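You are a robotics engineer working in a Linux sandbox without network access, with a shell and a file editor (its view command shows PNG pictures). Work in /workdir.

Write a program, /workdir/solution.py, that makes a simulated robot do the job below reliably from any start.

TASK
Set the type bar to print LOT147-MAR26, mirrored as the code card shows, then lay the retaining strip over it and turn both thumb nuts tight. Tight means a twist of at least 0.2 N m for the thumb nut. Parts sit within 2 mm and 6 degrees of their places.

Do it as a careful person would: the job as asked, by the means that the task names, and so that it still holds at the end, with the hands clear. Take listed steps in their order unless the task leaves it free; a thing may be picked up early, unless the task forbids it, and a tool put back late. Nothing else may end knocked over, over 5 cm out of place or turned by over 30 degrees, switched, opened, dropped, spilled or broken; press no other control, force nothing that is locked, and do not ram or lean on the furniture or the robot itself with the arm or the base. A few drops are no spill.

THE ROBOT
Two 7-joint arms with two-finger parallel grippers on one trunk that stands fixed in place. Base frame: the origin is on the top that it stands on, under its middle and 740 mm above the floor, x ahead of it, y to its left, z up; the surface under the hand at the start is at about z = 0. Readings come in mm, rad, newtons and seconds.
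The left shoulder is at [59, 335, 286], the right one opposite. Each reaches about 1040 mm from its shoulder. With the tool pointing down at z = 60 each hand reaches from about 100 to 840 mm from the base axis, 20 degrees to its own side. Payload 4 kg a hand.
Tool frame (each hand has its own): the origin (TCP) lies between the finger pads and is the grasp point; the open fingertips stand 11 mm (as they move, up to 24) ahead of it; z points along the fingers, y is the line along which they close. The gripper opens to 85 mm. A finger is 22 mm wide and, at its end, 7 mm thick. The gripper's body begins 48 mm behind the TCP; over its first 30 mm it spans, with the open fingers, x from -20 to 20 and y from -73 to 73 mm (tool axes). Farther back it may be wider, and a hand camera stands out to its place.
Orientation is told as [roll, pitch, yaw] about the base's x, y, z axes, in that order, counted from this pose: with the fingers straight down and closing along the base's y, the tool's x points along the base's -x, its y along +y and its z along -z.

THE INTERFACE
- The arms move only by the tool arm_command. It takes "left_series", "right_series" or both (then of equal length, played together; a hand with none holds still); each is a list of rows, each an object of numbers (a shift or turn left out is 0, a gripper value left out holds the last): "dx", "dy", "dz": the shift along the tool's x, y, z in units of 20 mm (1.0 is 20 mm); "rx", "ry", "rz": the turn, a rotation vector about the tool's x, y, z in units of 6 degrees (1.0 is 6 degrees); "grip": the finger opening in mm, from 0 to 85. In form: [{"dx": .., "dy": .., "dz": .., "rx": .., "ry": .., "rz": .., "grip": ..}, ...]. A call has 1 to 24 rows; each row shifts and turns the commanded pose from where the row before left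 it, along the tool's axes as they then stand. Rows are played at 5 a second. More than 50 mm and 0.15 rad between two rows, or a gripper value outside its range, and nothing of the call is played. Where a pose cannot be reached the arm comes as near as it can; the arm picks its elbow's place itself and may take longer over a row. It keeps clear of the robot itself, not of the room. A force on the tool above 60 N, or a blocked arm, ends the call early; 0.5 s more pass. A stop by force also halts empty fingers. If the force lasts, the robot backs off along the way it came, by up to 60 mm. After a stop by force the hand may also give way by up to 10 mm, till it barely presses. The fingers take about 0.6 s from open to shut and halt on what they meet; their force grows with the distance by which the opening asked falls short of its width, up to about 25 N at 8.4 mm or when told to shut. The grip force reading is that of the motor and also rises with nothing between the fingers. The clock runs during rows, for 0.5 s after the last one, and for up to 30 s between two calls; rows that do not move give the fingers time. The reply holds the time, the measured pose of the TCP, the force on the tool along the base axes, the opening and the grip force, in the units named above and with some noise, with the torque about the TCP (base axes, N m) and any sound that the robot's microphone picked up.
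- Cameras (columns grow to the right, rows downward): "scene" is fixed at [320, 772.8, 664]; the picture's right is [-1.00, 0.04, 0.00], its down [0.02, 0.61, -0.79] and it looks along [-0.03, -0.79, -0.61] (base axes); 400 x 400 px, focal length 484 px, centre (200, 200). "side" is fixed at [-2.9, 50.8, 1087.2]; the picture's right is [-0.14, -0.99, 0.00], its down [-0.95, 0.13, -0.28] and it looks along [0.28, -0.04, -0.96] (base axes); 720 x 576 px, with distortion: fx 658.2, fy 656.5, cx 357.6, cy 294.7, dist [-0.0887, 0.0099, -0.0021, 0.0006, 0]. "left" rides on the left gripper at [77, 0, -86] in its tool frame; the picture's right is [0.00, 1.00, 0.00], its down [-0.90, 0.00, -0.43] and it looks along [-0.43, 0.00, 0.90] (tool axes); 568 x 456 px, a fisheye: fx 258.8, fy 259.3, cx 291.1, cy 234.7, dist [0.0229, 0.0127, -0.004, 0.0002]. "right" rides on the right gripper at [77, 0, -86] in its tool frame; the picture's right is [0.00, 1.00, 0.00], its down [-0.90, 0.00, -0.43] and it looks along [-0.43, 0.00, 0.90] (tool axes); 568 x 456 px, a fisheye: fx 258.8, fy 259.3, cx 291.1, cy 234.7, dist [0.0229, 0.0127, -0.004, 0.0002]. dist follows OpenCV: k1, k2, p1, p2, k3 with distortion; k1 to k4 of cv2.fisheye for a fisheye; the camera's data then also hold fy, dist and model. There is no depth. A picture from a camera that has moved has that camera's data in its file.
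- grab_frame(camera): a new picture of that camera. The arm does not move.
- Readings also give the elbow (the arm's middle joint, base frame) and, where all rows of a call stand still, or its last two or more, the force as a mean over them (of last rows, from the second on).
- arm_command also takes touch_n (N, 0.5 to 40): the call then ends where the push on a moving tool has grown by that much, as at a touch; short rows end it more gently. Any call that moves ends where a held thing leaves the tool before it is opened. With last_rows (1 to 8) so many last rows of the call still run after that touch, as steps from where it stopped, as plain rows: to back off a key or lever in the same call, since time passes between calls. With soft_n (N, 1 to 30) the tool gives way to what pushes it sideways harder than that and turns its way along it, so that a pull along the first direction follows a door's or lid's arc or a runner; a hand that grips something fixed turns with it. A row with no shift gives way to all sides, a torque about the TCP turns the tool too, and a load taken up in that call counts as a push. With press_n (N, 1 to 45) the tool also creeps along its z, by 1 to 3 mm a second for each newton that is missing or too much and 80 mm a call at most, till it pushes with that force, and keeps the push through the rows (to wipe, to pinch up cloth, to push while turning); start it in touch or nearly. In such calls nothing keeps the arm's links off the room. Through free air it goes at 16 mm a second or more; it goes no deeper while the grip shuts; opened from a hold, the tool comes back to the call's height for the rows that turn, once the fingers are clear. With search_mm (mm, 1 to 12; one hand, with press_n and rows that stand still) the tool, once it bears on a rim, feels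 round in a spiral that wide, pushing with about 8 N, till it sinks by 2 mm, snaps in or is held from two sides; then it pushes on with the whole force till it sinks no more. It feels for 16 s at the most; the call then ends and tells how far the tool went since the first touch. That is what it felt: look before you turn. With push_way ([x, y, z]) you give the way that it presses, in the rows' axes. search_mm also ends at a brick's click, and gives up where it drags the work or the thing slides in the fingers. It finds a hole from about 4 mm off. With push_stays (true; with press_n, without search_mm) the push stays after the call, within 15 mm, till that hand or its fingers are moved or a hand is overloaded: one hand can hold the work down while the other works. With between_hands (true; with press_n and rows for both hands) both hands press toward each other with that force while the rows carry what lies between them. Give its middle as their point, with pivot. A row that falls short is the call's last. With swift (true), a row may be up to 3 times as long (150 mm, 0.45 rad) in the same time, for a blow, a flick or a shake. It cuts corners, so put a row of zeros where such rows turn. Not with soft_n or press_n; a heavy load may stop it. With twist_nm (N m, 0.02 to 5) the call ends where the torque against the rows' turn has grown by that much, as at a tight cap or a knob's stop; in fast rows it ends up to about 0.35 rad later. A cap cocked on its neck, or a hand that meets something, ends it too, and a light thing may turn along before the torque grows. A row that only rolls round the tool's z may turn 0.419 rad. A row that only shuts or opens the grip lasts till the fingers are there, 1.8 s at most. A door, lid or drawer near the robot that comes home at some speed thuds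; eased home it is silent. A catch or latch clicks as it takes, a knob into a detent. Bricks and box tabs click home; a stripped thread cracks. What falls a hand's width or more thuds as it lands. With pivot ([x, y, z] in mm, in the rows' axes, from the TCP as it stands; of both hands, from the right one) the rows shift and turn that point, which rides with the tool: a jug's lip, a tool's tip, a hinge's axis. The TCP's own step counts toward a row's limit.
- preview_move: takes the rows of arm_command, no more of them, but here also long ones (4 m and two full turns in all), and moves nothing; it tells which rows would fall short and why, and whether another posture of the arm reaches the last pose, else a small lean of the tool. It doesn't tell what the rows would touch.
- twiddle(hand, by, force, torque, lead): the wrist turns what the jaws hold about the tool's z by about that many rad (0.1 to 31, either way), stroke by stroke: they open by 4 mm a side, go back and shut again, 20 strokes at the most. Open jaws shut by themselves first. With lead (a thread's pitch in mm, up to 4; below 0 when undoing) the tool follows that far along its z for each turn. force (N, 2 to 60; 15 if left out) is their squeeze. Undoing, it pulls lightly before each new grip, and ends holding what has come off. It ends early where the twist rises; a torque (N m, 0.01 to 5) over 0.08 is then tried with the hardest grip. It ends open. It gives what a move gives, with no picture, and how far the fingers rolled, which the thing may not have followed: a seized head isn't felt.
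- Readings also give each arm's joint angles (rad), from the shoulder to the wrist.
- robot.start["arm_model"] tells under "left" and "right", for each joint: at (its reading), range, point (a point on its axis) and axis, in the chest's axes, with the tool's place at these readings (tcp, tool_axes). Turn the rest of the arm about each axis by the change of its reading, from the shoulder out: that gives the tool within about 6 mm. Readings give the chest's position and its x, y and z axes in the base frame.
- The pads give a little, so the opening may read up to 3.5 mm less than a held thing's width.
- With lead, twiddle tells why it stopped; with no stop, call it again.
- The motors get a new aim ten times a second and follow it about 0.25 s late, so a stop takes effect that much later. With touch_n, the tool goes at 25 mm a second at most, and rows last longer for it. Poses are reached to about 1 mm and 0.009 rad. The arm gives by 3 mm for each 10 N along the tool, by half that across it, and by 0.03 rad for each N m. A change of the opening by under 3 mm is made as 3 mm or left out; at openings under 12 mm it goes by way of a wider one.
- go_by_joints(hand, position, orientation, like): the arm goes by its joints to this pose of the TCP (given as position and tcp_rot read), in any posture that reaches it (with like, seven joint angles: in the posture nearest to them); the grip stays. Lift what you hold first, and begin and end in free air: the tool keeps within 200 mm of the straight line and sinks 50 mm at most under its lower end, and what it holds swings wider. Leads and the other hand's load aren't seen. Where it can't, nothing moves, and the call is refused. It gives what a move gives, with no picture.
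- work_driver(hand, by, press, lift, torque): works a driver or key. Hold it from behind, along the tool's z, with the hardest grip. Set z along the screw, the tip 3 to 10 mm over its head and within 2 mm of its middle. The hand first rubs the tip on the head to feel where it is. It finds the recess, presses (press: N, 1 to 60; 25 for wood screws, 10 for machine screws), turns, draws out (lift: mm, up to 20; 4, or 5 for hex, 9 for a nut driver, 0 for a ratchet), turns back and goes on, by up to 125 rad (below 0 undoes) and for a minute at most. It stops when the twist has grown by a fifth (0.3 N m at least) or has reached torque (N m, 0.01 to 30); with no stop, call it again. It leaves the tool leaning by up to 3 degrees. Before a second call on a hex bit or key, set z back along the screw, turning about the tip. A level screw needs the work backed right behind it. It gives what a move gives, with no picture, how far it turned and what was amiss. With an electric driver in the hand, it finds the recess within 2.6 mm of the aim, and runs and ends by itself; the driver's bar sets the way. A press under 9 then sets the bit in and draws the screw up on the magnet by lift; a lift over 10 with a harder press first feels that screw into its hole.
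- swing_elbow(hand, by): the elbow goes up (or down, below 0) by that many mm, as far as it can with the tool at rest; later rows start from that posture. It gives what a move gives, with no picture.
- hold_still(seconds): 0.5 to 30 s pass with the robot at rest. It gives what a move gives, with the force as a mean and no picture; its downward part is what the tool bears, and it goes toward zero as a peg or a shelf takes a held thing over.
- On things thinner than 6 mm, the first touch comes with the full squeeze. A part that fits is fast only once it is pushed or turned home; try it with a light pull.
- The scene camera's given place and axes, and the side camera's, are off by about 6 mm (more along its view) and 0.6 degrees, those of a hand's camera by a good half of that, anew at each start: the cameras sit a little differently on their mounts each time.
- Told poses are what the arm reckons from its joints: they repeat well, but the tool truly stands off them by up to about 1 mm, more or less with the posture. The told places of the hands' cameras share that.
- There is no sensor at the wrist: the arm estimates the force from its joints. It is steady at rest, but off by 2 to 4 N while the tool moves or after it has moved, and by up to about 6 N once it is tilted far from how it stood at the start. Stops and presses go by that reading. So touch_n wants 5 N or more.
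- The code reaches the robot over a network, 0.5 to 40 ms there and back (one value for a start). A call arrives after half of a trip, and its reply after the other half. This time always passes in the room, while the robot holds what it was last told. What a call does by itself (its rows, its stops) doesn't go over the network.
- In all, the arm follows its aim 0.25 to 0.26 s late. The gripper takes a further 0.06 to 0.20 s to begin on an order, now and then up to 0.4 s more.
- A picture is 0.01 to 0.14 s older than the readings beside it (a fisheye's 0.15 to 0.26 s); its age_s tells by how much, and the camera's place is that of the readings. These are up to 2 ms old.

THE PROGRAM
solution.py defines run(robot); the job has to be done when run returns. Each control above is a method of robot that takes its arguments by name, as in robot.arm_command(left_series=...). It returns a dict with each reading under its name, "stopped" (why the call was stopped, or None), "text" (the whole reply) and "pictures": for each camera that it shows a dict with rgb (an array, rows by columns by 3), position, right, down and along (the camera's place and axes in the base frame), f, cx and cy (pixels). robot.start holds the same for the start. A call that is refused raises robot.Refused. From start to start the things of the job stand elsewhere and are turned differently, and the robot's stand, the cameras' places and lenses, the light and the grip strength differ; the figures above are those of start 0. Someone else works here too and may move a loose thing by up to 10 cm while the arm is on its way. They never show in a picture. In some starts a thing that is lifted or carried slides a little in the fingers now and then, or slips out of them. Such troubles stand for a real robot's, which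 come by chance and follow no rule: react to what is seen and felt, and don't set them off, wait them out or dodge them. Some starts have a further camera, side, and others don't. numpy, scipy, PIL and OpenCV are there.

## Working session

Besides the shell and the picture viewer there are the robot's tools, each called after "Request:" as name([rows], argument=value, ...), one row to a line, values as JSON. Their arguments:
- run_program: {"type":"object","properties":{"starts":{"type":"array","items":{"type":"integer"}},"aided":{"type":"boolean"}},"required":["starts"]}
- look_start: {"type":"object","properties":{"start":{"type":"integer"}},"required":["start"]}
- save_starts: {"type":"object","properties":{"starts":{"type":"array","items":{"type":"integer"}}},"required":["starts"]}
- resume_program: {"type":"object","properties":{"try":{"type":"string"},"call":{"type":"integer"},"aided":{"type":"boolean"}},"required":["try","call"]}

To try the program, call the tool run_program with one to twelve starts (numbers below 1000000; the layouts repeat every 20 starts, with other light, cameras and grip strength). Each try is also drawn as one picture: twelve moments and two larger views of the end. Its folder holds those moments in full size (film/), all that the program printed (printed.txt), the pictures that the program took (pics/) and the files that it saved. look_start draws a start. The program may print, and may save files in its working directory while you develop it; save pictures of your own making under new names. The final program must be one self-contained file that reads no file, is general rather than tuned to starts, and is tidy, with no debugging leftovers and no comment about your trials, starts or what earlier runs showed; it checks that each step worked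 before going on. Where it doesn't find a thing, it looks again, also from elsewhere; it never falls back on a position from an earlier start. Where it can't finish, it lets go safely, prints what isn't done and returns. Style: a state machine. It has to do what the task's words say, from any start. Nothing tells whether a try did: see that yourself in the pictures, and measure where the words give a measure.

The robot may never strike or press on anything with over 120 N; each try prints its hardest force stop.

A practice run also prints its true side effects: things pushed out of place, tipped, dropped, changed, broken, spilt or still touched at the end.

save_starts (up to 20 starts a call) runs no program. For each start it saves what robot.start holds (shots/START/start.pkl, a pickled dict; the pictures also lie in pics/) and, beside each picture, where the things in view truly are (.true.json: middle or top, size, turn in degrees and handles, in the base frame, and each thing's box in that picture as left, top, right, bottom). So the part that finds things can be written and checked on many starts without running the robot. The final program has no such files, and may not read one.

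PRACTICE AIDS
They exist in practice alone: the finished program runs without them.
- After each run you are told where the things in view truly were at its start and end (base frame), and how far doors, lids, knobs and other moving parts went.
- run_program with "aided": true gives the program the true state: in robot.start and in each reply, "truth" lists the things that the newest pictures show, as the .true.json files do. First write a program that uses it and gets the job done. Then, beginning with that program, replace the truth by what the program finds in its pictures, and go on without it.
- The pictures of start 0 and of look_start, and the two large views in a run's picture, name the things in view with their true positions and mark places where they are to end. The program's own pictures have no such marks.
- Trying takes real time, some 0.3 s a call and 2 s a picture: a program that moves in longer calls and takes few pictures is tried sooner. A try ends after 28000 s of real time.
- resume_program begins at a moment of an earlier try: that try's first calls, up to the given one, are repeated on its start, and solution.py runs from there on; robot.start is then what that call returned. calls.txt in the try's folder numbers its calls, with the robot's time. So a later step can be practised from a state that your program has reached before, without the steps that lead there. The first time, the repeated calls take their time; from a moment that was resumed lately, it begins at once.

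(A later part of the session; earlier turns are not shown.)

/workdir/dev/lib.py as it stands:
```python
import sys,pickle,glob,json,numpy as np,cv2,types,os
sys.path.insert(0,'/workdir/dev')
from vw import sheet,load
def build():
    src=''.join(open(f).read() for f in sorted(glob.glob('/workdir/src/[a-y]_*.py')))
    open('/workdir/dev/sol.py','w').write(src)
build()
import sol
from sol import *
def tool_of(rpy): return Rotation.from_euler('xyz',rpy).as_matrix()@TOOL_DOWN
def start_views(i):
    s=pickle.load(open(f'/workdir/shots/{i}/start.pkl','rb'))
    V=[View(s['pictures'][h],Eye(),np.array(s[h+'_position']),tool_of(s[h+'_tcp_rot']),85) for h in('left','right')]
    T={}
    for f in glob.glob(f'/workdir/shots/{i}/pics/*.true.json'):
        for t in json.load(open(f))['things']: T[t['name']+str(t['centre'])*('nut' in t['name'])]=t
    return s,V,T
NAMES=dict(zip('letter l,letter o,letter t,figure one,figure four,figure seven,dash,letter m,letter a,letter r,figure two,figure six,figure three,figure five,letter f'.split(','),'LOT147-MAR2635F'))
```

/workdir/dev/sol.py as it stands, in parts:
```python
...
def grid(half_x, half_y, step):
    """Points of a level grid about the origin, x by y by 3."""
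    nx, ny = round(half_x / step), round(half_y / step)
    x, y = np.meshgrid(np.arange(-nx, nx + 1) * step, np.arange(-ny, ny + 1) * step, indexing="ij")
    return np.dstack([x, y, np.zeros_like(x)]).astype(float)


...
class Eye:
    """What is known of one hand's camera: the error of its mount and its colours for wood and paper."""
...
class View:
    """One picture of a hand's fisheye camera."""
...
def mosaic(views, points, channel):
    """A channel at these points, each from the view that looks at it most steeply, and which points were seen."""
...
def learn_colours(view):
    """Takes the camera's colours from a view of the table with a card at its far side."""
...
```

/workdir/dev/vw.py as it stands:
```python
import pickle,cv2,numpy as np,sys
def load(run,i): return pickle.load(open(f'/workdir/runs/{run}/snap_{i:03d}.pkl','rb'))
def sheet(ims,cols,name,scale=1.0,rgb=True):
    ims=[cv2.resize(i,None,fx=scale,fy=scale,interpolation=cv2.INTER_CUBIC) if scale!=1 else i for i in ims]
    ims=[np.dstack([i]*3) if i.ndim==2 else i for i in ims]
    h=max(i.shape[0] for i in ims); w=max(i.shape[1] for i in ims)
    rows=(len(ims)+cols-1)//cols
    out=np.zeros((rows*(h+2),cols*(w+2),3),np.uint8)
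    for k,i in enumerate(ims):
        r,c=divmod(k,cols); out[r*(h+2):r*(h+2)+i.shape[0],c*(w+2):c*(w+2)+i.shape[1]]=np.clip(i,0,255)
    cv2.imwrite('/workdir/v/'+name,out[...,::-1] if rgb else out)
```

Request:
run_program(starts=[20,21,22,23,24,25,26,27,28,29], aided=true)

```text
start 20: the program ran to its end; ended at 21 s after 12 calls; force stops 0; side effects: none; picture: runs/012_start20/film.png
truly, at the start (base frame, mm): letter l slug middle [297.0, -284.0, 21.0], turned -86.0 degrees; letter o slug middle [239.0, -285.0, 21.0], turned -93.0 degrees; letter t slug middle [299.0, 251.0, 21.0], turned 84.0 degrees; figure one slug middle [351.0, 200.0, 21.0], turned -96.0 degrees; figure four slug middle [240.0, -373.0, 21.0], turned -91.0 degrees; figure seven slug middle [305.0, 295.0, 21.0], turned -101.0 degrees; dash slug middle [368.0, 331.0, 21.0], turned -92.0 degrees; letter m slug middle [356.0, 244.0, 21.0], turned -101.0 degrees; letter a slug middle [310.0, 339.0, 21.0], turned -94.0 degrees; letter r slug middle [296.0, -240.0, 21.0], turned 96.0 degrees; figure two slug middle [238.0, -241.0, 21.0], turned 94.0 degrees; figure six slug middle [362.0, 288.0, 21.0], turned -94.0 degrees; retaining strip middle [395.0, 0.0, 16.0], turned -90.0 degrees; thumb nut middle [304.0, 24.0, 6.0], turned 51.0 degrees; thumb nut middle [473.0, -123.0, 6.0], turned -83.0 degrees; code card middle [605.0, 205.0, 133.0], turned -80.0 degrees
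truly, at the end (base frame, mm): letter l slug middle [297.0, -284.0, 21.0], turned -86.0 degrees; letter o slug middle [239.0, -285.0, 21.0], turned -93.0 degrees; letter t slug middle [299.0, 251.0, 21.0], turned 84.0 degrees; figure one slug middle [351.0, 200.0, 21.0], turned -96.0 degrees; figure four slug middle [240.0, -373.0, 21.0], turned -91.0 degrees; figure seven slug middle [305.0, 295.0, 21.0], turned -101.0 degrees; dash slug middle [368.0, 331.0, 21.0], turned -92.0 degrees; letter m slug middle [356.0, 244.0, 21.0], turned -101.0 degrees; letter a slug middle [310.0, 339.0, 21.0], turned -94.0 degrees; letter r slug middle [296.0, -240.0, 21.0], turned 96.0 degrees; figure two slug middle [238.0, -241.0, 21.0], turned 94.0 degrees; figure six slug middle [362.0, 288.0, 21.0], turned -94.0 degrees; retaining strip middle [395.0, 0.0, 16.0], turned -90.0 degrees; thumb nut middle [304.0, 24.0, 6.0], turned 51.0 degrees; thumb nut middle [473.0, -123.0, 6.0], turned -83.0 degrees; letter f slug middle [239.0, -329.0, 21.0], turned -88.0 degrees
left [339.6, 200.3, 290.6] [89.9, 358.0, 705.1] [-0.546, 0.11, -1.058, 1.859, 0.103, 1.234, 1.028] 5.2 -65
left [339.6, 380.2, 289.6] [50.1, 328.0, 707.0] [-0.909, -0.009, -0.712, 1.925, -0.003, 1.225, 1.77] 7.1 -100
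left [210.3, 550.1, 328.9] [46.0, 290.1, 705.0] [-1.381, -0.094, -0.353, 1.871, -0.038, 1.36, 1.033] 10.5 -56
right [339.9, -199.7, 290.1] [79.0, -339.9, 706.0] [-0.162, 0.058, -0.618, 1.869, 0.033, 1.225, 1.107] 15.4 65
right [340.0, -380.2, 290.3] [49.0, -330.9, 705.9] [-0.469, -0.017, -0.278, 1.934, -0.009, 1.227, 1.77] 17.3 100
right [209.8, -550.0, 329.8] [28.7, -302.0, 705.0] [-0.859, -0.101, 0.108, 1.881, 0.01, 1.363, 0.963] 20.7 56

start 21: the program ran to its end; ended at 21 s after 12 calls; force stops 0; side effects: none; picture: runs/012_start21/film.png
truly, at the start (base frame, mm): letter l slug middle [305.0, -383.0, 21.0], turned -54.0 degrees; letter o slug middle [256.0, -415.0, 21.0], turned -61.0 degrees; letter t slug middle [316.0, 184.0, 21.0], turned 75.0 degrees; figure one slug middle [359.0, 126.0, 21.0], turned -105.0 degrees; figure four slug middle [305.0, -489.0, 21.0], turned -59.0 degrees; figure seven slug middle [328.0, 227.0, 21.0], turned -110.0 degrees; dash slug middle [396.0, 253.0, 21.0], turned -101.0 degrees; letter m slug middle [371.0, 168.0, 21.0], turned -110.0 degrees; letter a slug middle [340.0, 269.0, 21.0], turned -103.0 degrees; letter r slug middle [281.0, -347.0, 21.0], turned 128.0 degrees; figure two slug middle [232.0, -378.0, 21.0], turned 126.0 degrees; figure six slug middle [384.0, 210.0, 21.0], turned -103.0 degrees; retaining strip middle [445.0, -100.0, 16.0], turned -90.0 degrees; thumb nut middle [484.0, -277.0, 6.0], turned 149.0 degrees; thumb nut middle [378.0, -79.0, 6.0], turned -16.0 degrees; code card middle [616.0, 98.0, 133.0], turned -90.0 degrees
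truly, at the end (base frame, mm): letter l slug middle [305.0, -383.0, 21.0], turned -54.0 degrees; letter o slug middle [256.0, -415.0, 21.0], turned -61.0 degrees; letter t slug middle [316.0, 184.0, 21.0], turned 75.0 degrees; figure one slug middle [359.0, 126.0, 21.0], turned -105.0 degrees; figure four slug middle [305.0, -489.0, 21.0], turned -59.0 degrees; figure seven slug middle [328.0, 227.0, 21.0], turned -110.0 degrees; dash slug middle [396.0, 253.0, 21.0], turned -101.0 degrees; letter m slug middle [371.0, 168.0, 21.0], turned -110.0 degrees; letter a slug middle [340.0, 269.0, 21.0], turned -103.0 degrees; letter r slug middle [281.0, -347.0, 21.0], turned 128.0 degrees; figure two slug middle [232.0, -378.0, 21.0], turned 126.0 degrees; figure six slug middle [384.0, 210.0, 21.0], turned -103.0 degrees; retaining strip middle [445.0, -100.0, 16.0], turned -90.0 degrees; thumb nut middle [484.0, -277.0, 6.0], turned 149.0 degrees; thumb nut middle [378.0, -79.0, 6.0], turned -16.0 degrees; letter f slug middle [280.0, -452.0, 21.0], turned -56.0 degrees
left [340.1, 200.0, 290.0] [75.9, 333.1, 706.1] [0.154, 0.042, -0.29, 1.878, 0.016, 1.225, 1.121] 5.8 -65
left [339.2, 379.8, 289.8] [47.0, 333.9, 706.0] [-0.15, -0.03, 0.033, 1.948, 0.0, 1.223, 1.751] 7.5 -100
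left [209.7, 550.0, 329.2] [18.0, 311.1, 704.1] [-0.555, -0.115, 0.374, 1.888, 0.042, 1.363, 0.92] 10.9 -56
right [339.9, -200.0, 289.5] [95.8, -371.1, 703.1] [-0.667, 0.143, -1.213, 1.864, 0.141, 1.227, 0.981] 16.0 65
right [339.7, -379.8, 290.0] [48.9, -324.8, 707.1] [-1.103, -0.012, -0.895, 1.925, -0.01, 1.222, 1.782] 17.9 100
right [209.9, -550.1, 329.7] [53.9, -285.0, 703.9] [-1.567, -0.101, -0.524, 1.864, -0.047, 1.363, 1.058] 21.3 56

start 22: the program ran to its end; ended at 21 s after 12 calls; force stops 0; side effects: none; picture: runs/012_start22/film.png
truly, at the start (base frame, mm): letter l slug middle [432.0, -302.0, 21.0], turned -91.0 degrees; letter o slug middle [374.0, -298.0, 21.0], turned -98.0 degrees; letter t slug middle [332.0, 203.0, 21.0], turned 89.0 degrees; figure one slug middle [388.0, 157.0, 21.0], turned -91.0 degrees; figure four slug middle [368.0, -386.0, 21.0], turned -96.0 degrees; figure seven slug middle [334.0, 247.0, 21.0], turned -96.0 degrees; dash slug middle [394.0, 289.0, 21.0], turned -87.0 degrees; letter m slug middle [390.0, 201.0, 21.0], turned -96.0 degrees; letter a slug middle [336.0, 291.0, 21.0], turned -89.0 degrees; letter r slug middle [434.0, -258.0, 21.0], turned 91.0 degrees; figure two slug middle [377.0, -254.0, 21.0], turned 89.0 degrees; figure six slug middle [392.0, 245.0, 21.0], turned -89.0 degrees; retaining strip middle [445.0, -50.0, 16.0], turned -90.0 degrees; thumb nut middle [185.0, -247.0, 6.0], turned -26.0 degrees; thumb nut middle [250.0, -268.0, 6.0], turned 138.0 degrees; type leaflet middle [618.0, -304.0, 133.0], turned -98.0 degrees
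truly, at the end (base frame, mm): letter l slug middle [432.0, -302.0, 21.0], turned -91.0 degrees; letter o slug middle [374.0, -298.0, 21.0], turned -98.0 degrees; letter t slug middle [332.0, 203.0, 21.0], turned 89.0 degrees; figure one slug middle [388.0, 157.0, 21.0], turned -91.0 degrees; figure four slug middle [368.0, -386.0, 21.0], turned -96.0 degrees; figure seven slug middle [334.0, 247.0, 21.0], turned -96.0 degrees; dash slug middle [394.0, 289.0, 21.0], turned -87.0 degrees; letter m slug middle [390.0, 201.0, 21.0], turned -96.0 degrees; letter a slug middle [336.0, 291.0, 21.0], turned -89.0 degrees; letter r slug middle [434.0, -258.0, 21.0], turned 91.0 degrees; figure two slug middle [377.0, -254.0, 21.0], turned 89.0 degrees; figure six slug middle [392.0, 245.0, 21.0], turned -89.0 degrees; retaining strip middle [445.0, -50.0, 16.0], turned -90.0 degrees; thumb nut middle [185.0, -247.0, 6.0], turned -26.0 degrees; thumb nut middle [250.0, -268.0, 6.0], turned 138.0 degrees; letter f slug middle [371.0, -342.0, 21.0], turned -93.0 degrees
left [340.2, 200.1, 290.4] [77.9, 337.0, 706.0] [-0.038, 0.052, -0.485, 1.871, 0.021, 1.229, 1.121] 5.0 -65
left [339.3, 380.2, 290.1] [46.1, 331.1, 706.1] [-0.34, -0.028, -0.15, 1.944, -0.005, 1.22, 1.758] 6.8 -100
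left [209.8, 549.9, 330.7] [23.0, 305.0, 703.8] [-0.733, -0.108, 0.216, 1.883, 0.023, 1.363, 0.949] 10.1 -56
right [339.5, -199.4, 290.0] [100.2, -373.0, 703.1] [-0.66, 0.154, -1.22, 1.859, 0.155, 1.237, 0.963] 15.2 65
right [339.6, -380.4, 289.5] [49.0, -324.9, 707.0] [-1.124, -0.009, -0.916, 1.925, -0.009, 1.222, 1.778] 17.1 100
right [210.4, -550.3, 329.6] [55.2, -284.8, 704.0] [-1.593, -0.099, -0.541, 1.864, -0.056, 1.363, 1.065] 20.5 56

start 23: the program ran to its end; ended at 21 s after 12 calls; force stops 0; side effects: none; picture: runs/012_start23/film.png
truly, at the start (base frame, mm): letter l slug middle [287.0, -282.0, 21.0], turned -69.0 degrees; letter o slug middle [232.0, -300.0, 21.0], turned -76.0 degrees; letter t slug middle [345.0, 187.0, 21.0], turned 115.0 degrees; figure one slug middle [416.0, 171.0, 21.0], turned -65.0 degrees; figure four slug middle [259.0, -384.0, 21.0], turned -74.0 degrees; figure seven slug middle [327.0, 228.0, 21.0], turned -70.0 degrees; dash slug middle [363.0, 291.0, 21.0], turned -61.0 degrees; letter m slug middle [398.0, 211.0, 21.0], turned -70.0 degrees; letter a slug middle [310.0, 268.0, 21.0], turned -63.0 degrees; letter r slug middle [273.0, -240.0, 21.0], turned 113.0 degrees; figure two slug middle [218.0, -258.0, 21.0], turned 111.0 degrees; figure six slug middle [381.0, 251.0, 21.0], turned -63.0 degrees; retaining strip middle [395.0, -50.0, 16.0], turned -90.0 degrees; thumb nut middle [150.0, 48.0, 6.0], turned 151.0 degrees; thumb nut middle [293.0, -76.0, 6.0], turned -159.0 degrees; type leaflet middle [560.0, -271.0, 133.0], turned -92.0 degrees
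truly, at the end (base frame, mm): letter l slug middle [287.0, -282.0, 21.0], turned -69.0 degrees; letter o slug middle [232.0, -300.0, 21.0], turned -76.0 degrees; letter t slug middle [345.0, 187.0, 21.0], turned 115.0 degrees; figure one slug middle [416.0, 171.0, 21.0], turned -65.0 degrees; figure four slug middle [259.0, -384.0, 21.0], turned -74.0 degrees; figure seven slug middle [327.0, 228.0, 21.0], turned -70.0 degrees; dash slug middle [363.0, 291.0, 21.0], turned -61.0 degrees; letter m slug middle [398.0, 211.0, 21.0], turned -70.0 degrees; letter a slug middle [310.0, 268.0, 21.0], turned -63.0 degrees; letter r slug middle [273.0, -240.0, 21.0], turned 113.0 degrees; figure two slug middle [218.0, -258.0, 21.0], turned 111.0 degrees; figure six slug middle [381.0, 251.0, 21.0], turned -63.0 degrees; retaining strip middle [395.0, -50.0, 16.0], turned -90.0 degrees; thumb nut middle [150.0, 48.0, 6.0], turned 151.0 degrees; thumb nut middle [293.0, -76.0, 6.0], turned -159.0 degrees; letter f slug middle [246.0, -342.0, 21.0], turned -71.0 degrees
left [339.7, 200.3, 290.1] [77.0, 336.1, 705.9] [0.0, 0.047, -0.445, 1.874, 0.019, 1.225, 1.121] 5.2 -65
left [339.2, 379.9, 289.9] [48.0, 332.0, 705.8] [-0.304, -0.023, -0.115, 1.941, -0.005, 1.227, 1.759] 7.0 -100
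left [209.7, 549.7, 330.2] [21.9, 304.9, 704.1] [-0.702, -0.112, 0.248, 1.885, 0.024, 1.363, 0.944] 10.4 -56
right [340.2, -200.2, 290.1] [89.0, -354.9, 704.9] [-0.492, 0.103, -0.995, 1.859, 0.091, 1.232, 1.042] 15.4 65
right [339.4, -379.9, 290.0] [49.0, -328.0, 707.1] [-0.84, -0.012, -0.646, 1.927, -0.003, 1.227, 1.768] 17.3 100
right [209.5, -550.1, 328.5] [42.8, -292.1, 704.9] [-1.3, -0.094, -0.288, 1.874, -0.024, 1.36, 1.019] 20.6 56

start 24: the program ran to its end; ended at 20 s after 12 calls; force stops 0; side effects: none; picture: runs/012_start24/film.png
truly, at the start (base frame, mm): letter l slug middle [422.0, -317.0, 21.0], turned -79.0 degrees; letter o slug middle [365.0, -325.0, 21.0], turned -86.0 degrees; letter t slug middle [358.0, 199.0, 21.0], turned 77.0 degrees; figure one slug middle [404.0, 142.0, 21.0], turned -103.0 degrees; figure four slug middle [376.0, -412.0, 21.0], turned -84.0 degrees; figure seven slug middle [369.0, 242.0, 21.0], turned -108.0 degrees; dash slug middle [436.0, 270.0, 21.0], turned -99.0 degrees; letter m slug middle [415.0, 185.0, 21.0], turned -108.0 degrees; letter a slug middle [380.0, 285.0, 21.0], turned -101.0 degrees; letter r slug middle [416.0, -274.0, 21.0], turned 103.0 degrees; figure two slug middle [359.0, -281.0, 21.0], turned 101.0 degrees; figure six slug middle [425.0, 228.0, 21.0], turned -101.0 degrees; retaining strip middle [445.0, -50.0, 16.0], turned -90.0 degrees; thumb nut middle [221.0, 210.0, 6.0], turned -92.0 degrees; thumb nut middle [152.0, -187.0, 6.0], turned -67.0 degrees; type leaflet middle [632.0, -290.0, 133.0], turned -98.0 degrees
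truly, at the end (base frame, mm): letter l slug middle [422.0, -317.0, 21.0], turned -79.0 degrees; letter o slug middle [365.0, -325.0, 21.0], turned -86.0 degrees; letter t slug middle [358.0, 199.0, 21.0], turned 77.0 degrees; figure one slug middle [404.0, 142.0, 21.0], turned -103.0 degrees; figure four slug middle [376.0, -412.0, 21.0], turned -84.0 degrees; figure seven slug middle [369.0, 242.0, 21.0], turned -108.0 degrees; dash slug middle [436.0, 270.0, 21.0], turned -99.0 degrees; letter m slug middle [415.0, 185.0, 21.0], turned -108.0 degrees; letter a slug middle [380.0, 285.0, 21.0], turned -101.0 degrees; letter r slug middle [416.0, -274.0, 21.0], turned 103.0 degrees; figure two slug middle [359.0, -281.0, 21.0], turned 101.0 degrees; figure six slug middle [425.0, 228.0, 21.0], turned -101.0 degrees; retaining strip middle [445.0, -50.0, 16.0], turned -90.0 degrees; thumb nut middle [221.0, 210.0, 6.0], turned -92.0 degrees; thumb nut middle [152.0, -187.0, 6.0], turned -67.0 degrees; letter f slug middle [370.0, -369.0, 21.0], turned -81.0 degrees
left [339.9, 200.5, 290.3] [77.9, 336.9, 705.9] [-0.066, 0.052, -0.515, 1.871, 0.026, 1.227, 1.117] 5.0 -65
left [339.5, 380.2, 289.9] [48.0, 331.2, 706.0] [-0.368, -0.023, -0.182, 1.939, -0.005, 1.225, 1.756] 6.8 -100
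left [209.6, 549.9, 329.5] [26.1, 305.0, 705.0] [-0.763, -0.103, 0.192, 1.881, 0.019, 1.365, 0.949] 10.2 -56
right [340.2, -200.0, 290.0] [92.0, -362.1, 704.0] [-0.585, 0.119, -1.105, 1.862, 0.113, 1.229, 1.018] 15.2 65
right [339.6, -380.4, 289.4] [49.0, -327.0, 707.1] [-0.963, -0.01, -0.761, 1.927, -0.009, 1.222, 1.778] 17.1 100
right [209.7, -550.1, 330.1] [47.0, -288.0, 704.0] [-1.41, -0.099, -0.379, 1.869, -0.04, 1.361, 1.042] 20.4 56

start 25: the program ran to its end; ended at 20 s after 12 calls; force stops 0; side effects: none; picture: runs/012_start25/film.png
truly, at the start (base frame, mm): letter l slug middle [301.0, -376.0, 21.0], turned -112.0 degrees; letter o slug middle [248.0, -352.0, 21.0], turned -119.0 degrees; letter t slug middle [242.0, 161.0, 21.0], turned 95.0 degrees; figure one slug middle [303.0, 121.0, 21.0], turned -85.0 degrees; figure four slug middle [211.0, -431.0, 21.0], turned -117.0 degrees; figure seven slug middle [239.0, 205.0, 21.0], turned -90.0 degrees; dash slug middle [293.0, 253.0, 21.0], turned -81.0 degrees; letter m slug middle [300.0, 165.0, 21.0], turned -90.0 degrees; letter a slug middle [235.0, 249.0, 21.0], turned -83.0 degrees; letter r slug middle [319.0, -336.0, 21.0], turned 70.0 degrees; figure two slug middle [267.0, -312.0, 21.0], turned 68.0 degrees; figure six slug middle [297.0, 209.0, 21.0], turned -83.0 degrees; retaining strip middle [395.0, -100.0, 16.0], turned -90.0 degrees; thumb nut middle [312.0, -178.0, 6.0], turned -180.0 degrees; thumb nut middle [425.0, 81.0, 6.0], turned 90.0 degrees; type leaflet middle [588.0, -335.0, 133.0], turned -98.0 degrees
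truly, at the end (base frame, mm): letter l slug middle [301.0, -376.0, 21.0], turned -112.0 degrees; letter o slug middle [248.0, -352.0, 21.0], turned -119.0 degrees; letter t slug middle [242.0, 161.0, 21.0], turned 95.0 degrees; figure one slug middle [303.0, 121.0, 21.0], turned -85.0 degrees; figure four slug middle [211.0, -431.0, 21.0], turned -117.0 degrees; figure seven slug middle [239.0, 205.0, 21.0], turned -90.0 degrees; dash slug middle [293.0, 253.0, 21.0], turned -81.0 degrees; letter m slug middle [300.0, 165.0, 21.0], turned -90.0 degrees; letter a slug middle [235.0, 249.0, 21.0], turned -83.0 degrees; letter r slug middle [319.0, -336.0, 21.0], turned 70.0 degrees; figure two slug middle [267.0, -312.0, 21.0], turned 68.0 degrees; figure six slug middle [297.0, 209.0, 21.0], turned -83.0 degrees; retaining strip middle [395.0, -100.0, 16.0], turned -90.0 degrees; thumb nut middle [312.0, -178.0, 6.0], turned -180.0 degrees; thumb nut middle [425.0, 81.0, 6.0], turned 90.0 degrees; figure five slug middle [282.0, -416.0, 21.0], turned -119.0 degrees
left [340.4, 200.0, 290.0] [76.0, 332.0, 705.9] [0.236, 0.038, -0.202, 1.88, 0.009, 1.225, 1.133] 5.0 -65
left [339.9, 380.1, 290.1] [48.0, 335.1, 706.1] [-0.066, -0.03, 0.112, 1.946, 0.003, 1.225, 1.751] 6.8 -100
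left [210.4, 549.8, 329.5] [13.8, 313.1, 704.1] [-0.476, -0.124, 0.435, 1.892, 0.056, 1.361, 0.895] 10.2 -56
right [340.1, -200.0, 289.9] [90.1, -358.0, 705.0] [2.101, -0.11, 1.597, 1.915, 0.119, 1.229, 1.025] 14.9 65
right [339.9, -379.7, 289.6] [64.1, -520.0, 661.1] [1.545, -0.482, 1.234, 1.974, 0.464, 1.361, 1.117] 16.9 100
right [209.7, -549.7, 329.7] [-86.0, -446.1, 663.1] [0.623, -0.471, 1.07, 1.902, 0.41, 1.485, 0.363] 20.3 56

start 26: the program ran to its end; ended at 20 s after 12 calls; force stops 0; side effects: none; picture: runs/012_start26/film.png
truly, at the start (base frame, mm): letter l slug middle [337.0, -244.0, 21.0], turned -88.0 degrees; letter o slug middle [279.0, -243.0, 21.0], turned -95.0 degrees; letter t slug middle [407.0, 256.0, 21.0], turned 84.0 degrees; figure one slug middle [459.0, 205.0, 21.0], turned -96.0 degrees; figure four slug middle [277.0, -331.0, 21.0], turned -93.0 degrees; figure seven slug middle [413.0, 300.0, 21.0], turned -101.0 degrees; dash slug middle [476.0, 336.0, 21.0], turned -92.0 degrees; letter m slug middle [465.0, 248.0, 21.0], turned -101.0 degrees; letter a slug middle [419.0, 343.0, 21.0], turned -94.0 degrees; letter r slug middle [338.0, -200.0, 21.0], turned 94.0 degrees; figure two slug middle [280.0, -199.0, 21.0], turned 92.0 degrees; figure six slug middle [471.0, 292.0, 21.0], turned -94.0 degrees; retaining strip middle [445.0, 0.0, 16.0], turned -90.0 degrees; thumb nut middle [310.0, 248.0, 6.0], turned -137.0 degrees; thumb nut middle [346.0, 94.0, 6.0], turned -152.0 degrees; figure three slug middle [402.0, 212.0, 21.0], turned -99.0 degrees
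truly, at the end (base frame, mm): letter l slug middle [337.0, -244.0, 21.0], turned -88.0 degrees; letter o slug middle [279.0, -243.0, 21.0], turned -95.0 degrees; letter t slug middle [407.0, 256.0, 21.0], turned 84.0 degrees; figure one slug middle [459.0, 205.0, 21.0], turned -96.0 degrees; figure four slug middle [277.0, -331.0, 21.0], turned -93.0 degrees; figure seven slug middle [413.0, 300.0, 21.0], turned -101.0 degrees; dash slug middle [476.0, 336.0, 21.0], turned -92.0 degrees; letter m slug middle [465.0, 248.0, 21.0], turned -101.0 degrees; letter a slug middle [419.0, 343.0, 21.0], turned -94.0 degrees; letter r slug middle [338.0, -200.0, 21.0], turned 94.0 degrees; figure two slug middle [280.0, -199.0, 21.0], turned 92.0 degrees; figure six slug middle [471.0, 292.0, 21.0], turned -94.0 degrees; retaining strip middle [445.0, 0.0, 16.0], turned -90.0 degrees; thumb nut middle [310.0, 248.0, 6.0], turned -137.0 degrees; thumb nut middle [346.0, 94.0, 6.0], turned -152.0 degrees; letter f slug middle [278.0, -287.0, 21.0], turned -90.0 degrees
left [339.9, 200.4, 290.6] [78.1, 337.1, 706.0] [-0.049, 0.052, -0.497, 1.871, 0.024, 1.229, 1.114] 4.8 -65
left [339.6, 380.0, 289.9] [49.0, 331.7, 706.2] [-0.351, -0.021, -0.164, 1.937, -0.003, 1.227, 1.759] 6.6 -100
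left [209.2, 549.6, 329.5] [22.1, 303.1, 704.1] [-0.747, -0.113, 0.202, 1.89, 0.024, 1.356, 0.941] 10.0 -56
right [340.3, -200.0, 290.0] [79.9, -340.0, 706.0] [-0.148, 0.059, -0.602, 1.869, 0.03, 1.227, 1.112] 14.9 65
right [340.0, -380.3, 289.9] [47.9, -329.8, 706.0] [-0.454, -0.021, -0.265, 1.939, -0.003, 1.222, 1.758] 16.7 100
right [209.9, -549.9, 328.9] [27.9, -303.1, 705.1] [-0.845, -0.101, 0.122, 1.883, 0.007, 1.361, 0.97] 20.1 56

start 27: the program ran to its end; ended at 26 s after 13 calls; force stops 0; side effects: none; picture: runs/012_start27/film.png
truly, at the start (base frame, mm): letter l slug middle [286.0, -253.0, 21.0], turned -91.0 degrees; letter o slug middle [228.0, -248.0, 21.0], turned -98.0 degrees; letter t slug middle [303.0, 301.0, 21.0], turned 94.0 degrees; figure one slug middle [363.0, 260.0, 21.0], turned -86.0 degrees; figure four slug middle [222.0, -336.0, 21.0], turned -96.0 degrees; figure seven slug middle [301.0, 345.0, 21.0], turned -91.0 degrees; dash slug middle [356.0, 392.0, 21.0], turned -82.0 degrees; letter m slug middle [361.0, 304.0, 21.0], turned -91.0 degrees; letter a slug middle [298.0, 388.0, 21.0], turned -84.0 degrees; letter r slug middle [290.0, -209.0, 21.0], turned 91.0 degrees; figure two slug middle [232.0, -204.0, 21.0], turned 89.0 degrees; figure six slug middle [358.0, 348.0, 21.0], turned -84.0 degrees; retaining strip middle [395.0, 50.0, 16.0], turned -90.0 degrees; thumb nut middle [458.0, 252.0, 6.0], turned -166.0 degrees; thumb nut middle [287.0, 20.0, 6.0], turned 172.0 degrees; type leaflet middle [599.0, -201.0, 133.0], turned -80.0 degrees
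truly, at the end (base frame, mm): letter l slug middle [286.0, -253.0, 21.0], turned -91.0 degrees; letter o slug middle [228.0, -248.0, 21.0], turned -98.0 degrees; letter t slug middle [303.0, 301.0, 21.0], turned 94.0 degrees; figure one slug middle [363.0, 260.0, 21.0], turned -86.0 degrees; figure four slug middle [222.0, -336.0, 21.0], turned -96.0 degrees; figure seven slug middle [301.0, 345.0, 21.0], turned -91.0 degrees; dash slug middle [356.0, 392.0, 21.0], turned -82.0 degrees; letter m slug middle [361.0, 304.0, 21.0], turned -91.0 degrees; letter a slug middle [298.0, 388.0, 21.0], turned -84.0 degrees; letter r slug middle [290.0, -209.0, 21.0], turned 91.0 degrees; figure two slug middle [232.0, -204.0, 21.0], turned 89.0 degrees; figure six slug middle [358.0, 348.0, 21.0], turned -84.0 degrees; retaining strip middle [395.0, 50.0, 16.0], turned -90.0 degrees; thumb nut middle [458.0, 252.0, 6.0], turned -166.0 degrees; thumb nut middle [287.0, 20.0, 6.0], turned 172.0 degrees; letter f slug middle [225.0, -292.0, 21.0], turned -93.0 degrees
left [340.3, 200.1, 289.5] [70.9, 321.2, 706.9] [2.375, -0.017, 1.983, 1.913, 0.016, 1.222, 1.175] 10.8 -65
left [339.4, 380.0, 289.7] [57.9, 291.8, 704.9] [2.08, 0.072, 2.386, 1.967, -0.052, 1.229, 1.897] 12.7 -100
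left [210.2, 550.3, 328.3] [81.1, 269.9, 702.1] [1.506, 0.14, 2.651, 1.899, -0.068, 1.363, 1.162] 16.1 -56
right [340.5, -200.2, 290.0] [77.1, -334.1, 705.9] [0.122, 0.044, -0.321, 1.876, 0.016, 1.225, 1.121] 21.2 65
right [340.4, -380.5, 290.0] [49.1, -333.2, 705.9] [-0.182, -0.024, 0.0, 1.943, 0.002, 1.223, 1.751] 23.0 100
right [210.6, -549.8, 330.2] [19.0, -309.1, 704.1] [-0.585, -0.115, 0.342, 1.887, 0.042, 1.365, 0.915] 26.4 56

start 28: the program ran to its end; ended at 27 s after 13 calls; force stops 0; side effects: none; picture: runs/012_start28/film.png
truly, at the start (base frame, mm): letter l slug middle [413.0, -370.0, 21.0], turned -84.0 degrees; letter o slug middle [355.0, -373.0, 21.0], turned -91.0 degrees; letter t slug middle [297.0, 140.0, 21.0], turned 79.0 degrees; figure one slug middle [345.0, 85.0, 21.0], turned -101.0 degrees; figure four slug middle [360.0, -461.0, 21.0], turned -89.0 degrees; figure seven slug middle [307.0, 183.0, 21.0], turned -106.0 degrees; dash slug middle [373.0, 214.0, 21.0], turned -97.0 degrees; letter m slug middle [354.0, 128.0, 21.0], turned -106.0 degrees; letter a slug middle [316.0, 226.0, 21.0], turned -99.0 degrees; letter r slug middle [411.0, -326.0, 21.0], turned 98.0 degrees; figure two slug middle [353.0, -329.0, 21.0], turned 96.0 degrees; figure six slug middle [363.0, 171.0, 21.0], turned -99.0 degrees; retaining strip middle [445.0, -100.0, 16.0], turned -90.0 degrees; thumb nut middle [377.0, -14.0, 6.0], turned -122.0 degrees; thumb nut middle [225.0, -339.0, 6.0], turned 21.0 degrees; type leaflet middle [599.0, -373.0, 133.0], turned -87.0 degrees
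truly, at the end (base frame, mm): letter l slug middle [413.0, -370.0, 21.0], turned -84.0 degrees; letter o slug middle [355.0, -373.0, 21.0], turned -91.0 degrees; letter t slug middle [297.0, 140.0, 21.0], turned 79.0 degrees; figure one slug middle [345.0, 85.0, 21.0], turned -101.0 degrees; figure four slug middle [360.0, -461.0, 21.0], turned -89.0 degrees; figure seven slug middle [307.0, 183.0, 21.0], turned -106.0 degrees; dash slug middle [373.0, 214.0, 21.0], turned -97.0 degrees; letter m slug middle [354.0, 128.0, 21.0], turned -106.0 degrees; letter a slug middle [316.0, 226.0, 21.0], turned -99.0 degrees; letter r slug middle [411.0, -326.0, 21.0], turned 98.0 degrees; figure two slug middle [353.0, -329.0, 21.0], turned 96.0 degrees; figure six slug middle [363.0, 171.0, 21.0], turned -99.0 degrees; retaining strip middle [445.0, -100.0, 16.0], turned -90.0 degrees; thumb nut middle [377.0, -14.0, 6.0], turned -122.0 degrees; thumb nut middle [225.0, -339.0, 6.0], turned 21.0 degrees; letter f slug middle [357.0, -417.0, 21.0], turned -86.0 degrees
left [339.9, 199.9, 290.2] [75.0, 332.3, 706.1] [0.22, 0.037, -0.213, 1.88, 0.005, 1.225, 1.134] 5.5 -65
left [340.1, 380.3, 290.3] [48.1, 334.0, 706.0] [-0.08, -0.03, 0.099, 1.946, 0.002, 1.225, 1.751] 7.3 -100
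left [210.0, 549.8, 330.4] [14.0, 313.0, 704.1] [-0.489, -0.122, 0.428, 1.888, 0.051, 1.367, 0.909] 10.7 -56
right [339.7, -199.6, 289.4] [69.2, -320.1, 706.9] [1.602, 0.009, 1.203, 1.916, -0.007, 1.22, 1.173] 21.3 65
right [339.4, -379.7, 289.5] [52.9, -478.8, 678.9] [1.459, -0.377, 1.272, 1.972, 0.37, 1.307, 1.262] 23.1 100
right [210.0, -549.7, 329.4] [-75.2, -420.9, 674.1] [0.539, -0.408, 1.065, 1.904, 0.36, 1.452, 0.442] 26.5 56

start 29: the program ran to its end; ended at 21 s after 12 calls; force stops 0; side effects: none; picture: runs/012_start29/film.png
truly, at the start (base frame, mm): letter l slug middle [381.0, -331.0, 21.0], turned -68.0 degrees; letter o slug middle [327.0, -350.0, 21.0], turned -75.0 degrees; letter t slug middle [382.0, 206.0, 21.0], turned 87.0 degrees; figure one slug middle [437.0, 158.0, 21.0], turned -93.0 degrees; figure four slug middle [356.0, -433.0, 21.0], turned -73.0 degrees; figure seven slug middle [385.0, 250.0, 21.0], turned -98.0 degrees; dash slug middle [445.0, 290.0, 21.0], turned -89.0 degrees; letter m slug middle [440.0, 202.0, 21.0], turned -98.0 degrees; letter a slug middle [388.0, 294.0, 21.0], turned -91.0 degrees; letter r slug middle [367.0, -289.0, 21.0], turned 114.0 degrees; figure two slug middle [312.0, -308.0, 21.0], turned 112.0 degrees; figure six slug middle [443.0, 246.0, 21.0], turned -91.0 degrees; retaining strip middle [445.0, -50.0, 16.0], turned -90.0 degrees; thumb nut middle [516.0, 62.0, 6.0], turned -136.0 degrees; thumb nut middle [521.0, -102.0, 6.0], turned -131.0 degrees; figure three slug middle [379.0, 162.0, 21.0], turned -96.0 degrees
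truly, at the end (base frame, mm): letter l slug middle [381.0, -331.0, 21.0], turned -68.0 degrees; letter o slug middle [327.0, -350.0, 21.0], turned -75.0 degrees; letter t slug middle [382.0, 206.0, 21.0], turned 87.0 degrees; figure one slug middle [437.0, 158.0, 21.0], turned -93.0 degrees; figure four slug middle [356.0, -433.0, 21.0], turned -73.0 degrees; figure seven slug middle [385.0, 250.0, 21.0], turned -98.0 degrees; dash slug middle [445.0, 290.0, 21.0], turned -89.0 degrees; letter m slug middle [440.0, 202.0, 21.0], turned -98.0 degrees; letter a slug middle [388.0, 294.0, 21.0], turned -91.0 degrees; letter r slug middle [367.0, -289.0, 21.0], turned 114.0 degrees; figure two slug middle [312.0, -308.0, 21.0], turned 112.0 degrees; figure six slug middle [443.0, 246.0, 21.0], turned -91.0 degrees; retaining strip middle [445.0, -50.0, 16.0], turned -90.0 degrees; thumb nut middle [516.0, 62.0, 6.0], turned -136.0 degrees; thumb nut middle [521.0, -102.0, 6.0], turned -131.0 degrees; letter f slug middle [341.0, -391.0, 21.0], turned -70.0 degrees
left [339.9, 199.9, 290.0] [78.0, 336.1, 706.2] [-0.021, 0.051, -0.468, 1.873, 0.021, 1.225, 1.115] 5.0 -65
left [339.9, 380.0, 289.9] [49.1, 332.1, 705.9] [-0.325, -0.021, -0.14, 1.939, -0.003, 1.227, 1.758] 6.9 -100
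left [209.5, 549.6, 329.4] [22.9, 305.0, 704.1] [-0.721, -0.11, 0.223, 1.888, 0.028, 1.36, 0.935] 10.3 -56
right [340.2, -200.6, 289.9] [90.9, -362.0, 704.1] [-0.6, 0.119, -1.121, 1.864, 0.113, 1.227, 1.018] 15.4 65
right [339.5, -380.2, 289.8] [49.0, -326.1, 707.0] [-0.979, -0.012, -0.775, 1.927, -0.01, 1.222, 1.78] 17.3 100
right [210.1, -550.0, 330.2] [49.0, -289.1, 704.1] [-1.445, -0.094, -0.41, 1.866, -0.044, 1.365, 1.042] 20.8 56
```

```bash
cd /workdir; cat > dev/t5.py <<'E'
from lib import *
for i in range(20):
    s,V,T=start_views(i)
    print(i,s['left_joint angles'],s['right_joint angles'])
print(s['arm_model']['left']['range'], s['arm_model']['right']['range'])
print(np.round(s['arm_model']['right']['axis'],2).tolist(),np.round(s['arm_model']['right']['point']).tolist())
E
cd dev; python t5.py; cat ../runs/012_start27/calls.txt | cut -c1-150
```

```text
0 [-0.127, 0.314, -0.707, 1.627, 0.211, 1.279, 2.524] [-0.513, 0.387, -1.244, 1.541, 0.368, 1.477, 2.398]
1 [0.22, 0.431, -0.496, 1.468, 0.208, 1.295, 2.409] [1.95, -0.569, 1.166, 1.813, 0.518, 1.574, 2.295]
2 [0.152, 0.412, -0.536, 1.52, 0.216, 1.271, 2.426] [-0.744, 0.684, -1.491, 1.614, 0.684, 1.485, 2.349]
3 [-0.264, 0.346, -0.867, 1.684, 0.278, 1.239, 2.475] [-0.761, 0.55, -1.424, 1.478, 0.543, 1.574, 2.503]
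4 [0.328, 0.171, -0.375, 1.517, 0.063, 1.464, 2.436] [-0.424, 0.59, -1.107, 1.501, 0.532, 1.379, 2.424]
5 [0.204, 0.412, -0.513, 1.414, 0.202, 1.37, 2.419] [0.62, 0.304, 1.087, 1.485, -0.269, 1.513, -2.677]
6 [-0.063, 0.342, -0.649, 1.669, 0.218, 1.204, 2.505] [-0.478, 0.545, -1.145, 1.443, 0.494, 1.466, 2.478]
7 [-0.705, 0.452, -1.487, 1.602, 0.452, 1.506, 2.337] [0.36, 0.162, -0.332, 1.506, 0.052, 1.482, 2.45]
8 [0.602, 0.459, -0.073, 1.079, 0.033, 1.606, 2.473] [2.011, -0.552, 1.211, 1.768, 0.513, 1.585, 2.293]
9 [0.133, 0.396, -0.55, 1.508, 0.211, 1.295, 2.436] [2.166, -0.487, 1.363, 1.656, 0.476, 1.592, 2.323]
10 [0.012, 0.368, -0.607, 1.635, 0.222, 1.204, 2.475] [-0.469, 0.541, -1.115, 1.475, 0.487, 1.426, 2.482]
11 [0.061, 0.365, -0.572, 1.573, 0.204, 1.265, 2.477] [-0.63, 0.592, -1.367, 1.466, 0.581, 1.545, 2.433]
12 [0.0, 0.264, -0.557, 1.445, 0.138, 1.473, 2.588] [-0.642, 0.586, -1.36, 1.475, 0.574, 1.534, 2.438]
13 [0.126, 0.314, -0.445, 1.555, 0.141, 1.302, 2.55] [-0.55, 0.6, -1.211, 1.569, 0.569, 1.37, 2.423]
14 [0.412, 0.213, -0.333, 1.484, 0.07, 1.456, 2.398] [-0.855, 0.627, -1.553, 1.578, 0.627, 1.555, 2.433]
15 [0.208, 0.398, -0.445, 1.536, 0.178, 1.246, 2.463] [-0.677, 0.494, -1.307, 1.398, 0.478, 1.599, 2.56]
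16 [-0.021, 0.349, -0.625, 1.635, 0.215, 1.227, 2.494] [-0.01, 0.379, -0.641, 1.646, 0.241, 1.197, 2.457]
17 [0.197, 0.435, -0.513, 1.503, 0.222, 1.264, 2.407] [-0.412, 0.51, -1.033, 1.429, 0.436, 1.443, 2.524]
18 [-0.51, 0.635, -1.269, 1.494, 0.607, 1.456, 2.37] [0.469, 0.215, -0.272, 1.442, 0.058, 1.494, 2.402]
19 [0.476, 0.237, -0.281, 1.497, 0.066, 1.415, 2.381] [-0.737, 0.513, -1.374, 1.436, 0.503, 1.592, 2.546]
[[-3.05433, 3.05433], [-2.19911, 2.19911], [-3.05433, 3.05433], [0.03491, 2.53073], [-3.05433, 3.05433], [-2.04204, 2.04204], [-3.05433, 3.05433]] [[-3.05433, 3.05433], [-2.19911, 2.19911], [-3.05433, 3.05433], [0.03491, 2.53073], [-3.05433, 3.05433], [-2.04204, 2.04204], [-3.05433, 3.05433]]
[[0.0, 0.0, 1.0], [0.67, 0.74, 0.0], [-0.36, 0.33, -0.87], [-0.5, 0.72, 0.48], [-0.83, -0.56, -0.02], [-0.56, 0.83, -0.0], [-0.0, 0.0, 1.0]] [[60.0, -330.0, -128.0], [56.0, -334.0, 0.0], [128.0, -408.0, 183.0], [202.0, -473.0, 370.0], [371.0, -351.0, 377.0], [458.0, -292.0, 380.0], [459.0, -292.0, 212.0]]
1 2.5 s arm_command
2 7.9 s arm_command
3 10.8 s arm_command
4 10.8 s grab_frame
5 12.7 s arm_command
6 12.8 s grab_frame
7 16.1 s arm_command
8 17.9 s arm_command
9 21.2 s arm_command
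10 21.2 s grab_frame
11 23.0 s arm_command
12 23.0 s grab_frame
13 26.4 s arm_command
```

```bash
cd /workdir; cat >> dev/lib.py <<'E'
def load_view(path,eye=None):
    d=pickle.load(open(path,'rb')); pic=dict(d['picture']); pic['rgb']=cv2.imdecode(pic['rgb'],cv2.IMREAD_UNCHANGED)
    if eye is None:
        eye=Eye(); eye.mount=d['mount']; eye.wood=d['wood']; eye.paper=d['paper']
    v=View(pic,eye,d['tcp'],d['tool'],d['opening']); v.rgb=pic['rgb']; v.truth=d['truth']; v.tag=d['tag']; v.arm=d['arm']; v.time=d['time']
    return v
def run_views(run,shared=True):
    eyes={'left':Eye(),'right':Eye()}; out=[]
    for f in sorted(glob.glob(f'/workdir/runs/{run}/view_*.pkl')):
        arm=pickle.load(open(f,'rb'))['arm']
        out.append(load_view(f,eyes[arm] if shared else None))
    return out
def truth_of(views):
    T={}
    for v in views:
        for t in v.truth or []: T[t['name']+str([round(c/20) for c in t['centre']])*('nut' in t['name'])]=t
    return T
E
cat > dev/t5.py <<'E'
from lib import *
V=run_views('012_start23')
sheet([v.rgb for v in V],3,'a.png')
ims=[]
for n in range(20,30):
    V=run_views(f'012_start{n}')
    for v in V[:2]: learn_colours(v)
    print(n,[(round(v.eye.wood,2),round(v.eye.paper,2)) for v in V[:2]])
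    P=grid(340,620,2.5)+[370,0,0]
    t,seen=mosaic(V,P,'tone')
    im=np.zeros(t.shape+(3,)); im[...]=np.clip((t+0.5)*100,0,255)[...,None]; im[~seen]=(60,0,0)
    ims.append(im[::-1,::-1])
sheet(ims,3,'b.png')
E
cd dev; python t5.py
```

```text
20 [(np.float64(-0.66), np.float64(-0.13)), (np.float64(-0.59), np.float64(-0.12))]
21 [(np.float64(-0.52), np.float64(-0.14)), (np.float64(-0.46), np.float64(-0.05))]
22 [(np.float64(-0.48), np.float64(-0.05)), (np.float64(-0.56), np.float64(-0.07))]
23 [(np.float64(-0.52), np.float64(-0.06)), (np.float64(-0.48), np.float64(-0.03))]
24 [(np.float64(-0.64), np.float64(-0.11)), (np.float64(-0.63), np.float64(-0.11))]
25 [(np.float64(-0.44), np.float64(-0.06)), (np.float64(-0.47), np.float64(-0.1))]
26 [(np.float64(-0.56), np.float64(-0.04)), (np.float64(-0.68), np.float64(-0.08))]
27 [(np.float64(-0.71), np.float64(-0.12)), (np.float64(-0.65), np.float64(-0.1))]
28 [(np.float64(-0.52), np.float64(-0.09)), (np.float64(-0.5), np.float64(-0.01))]
29 [(np.float64(-0.47), np.float64(-0.01)), (np.float64(-0.66), np.float64(-0.08))]
```

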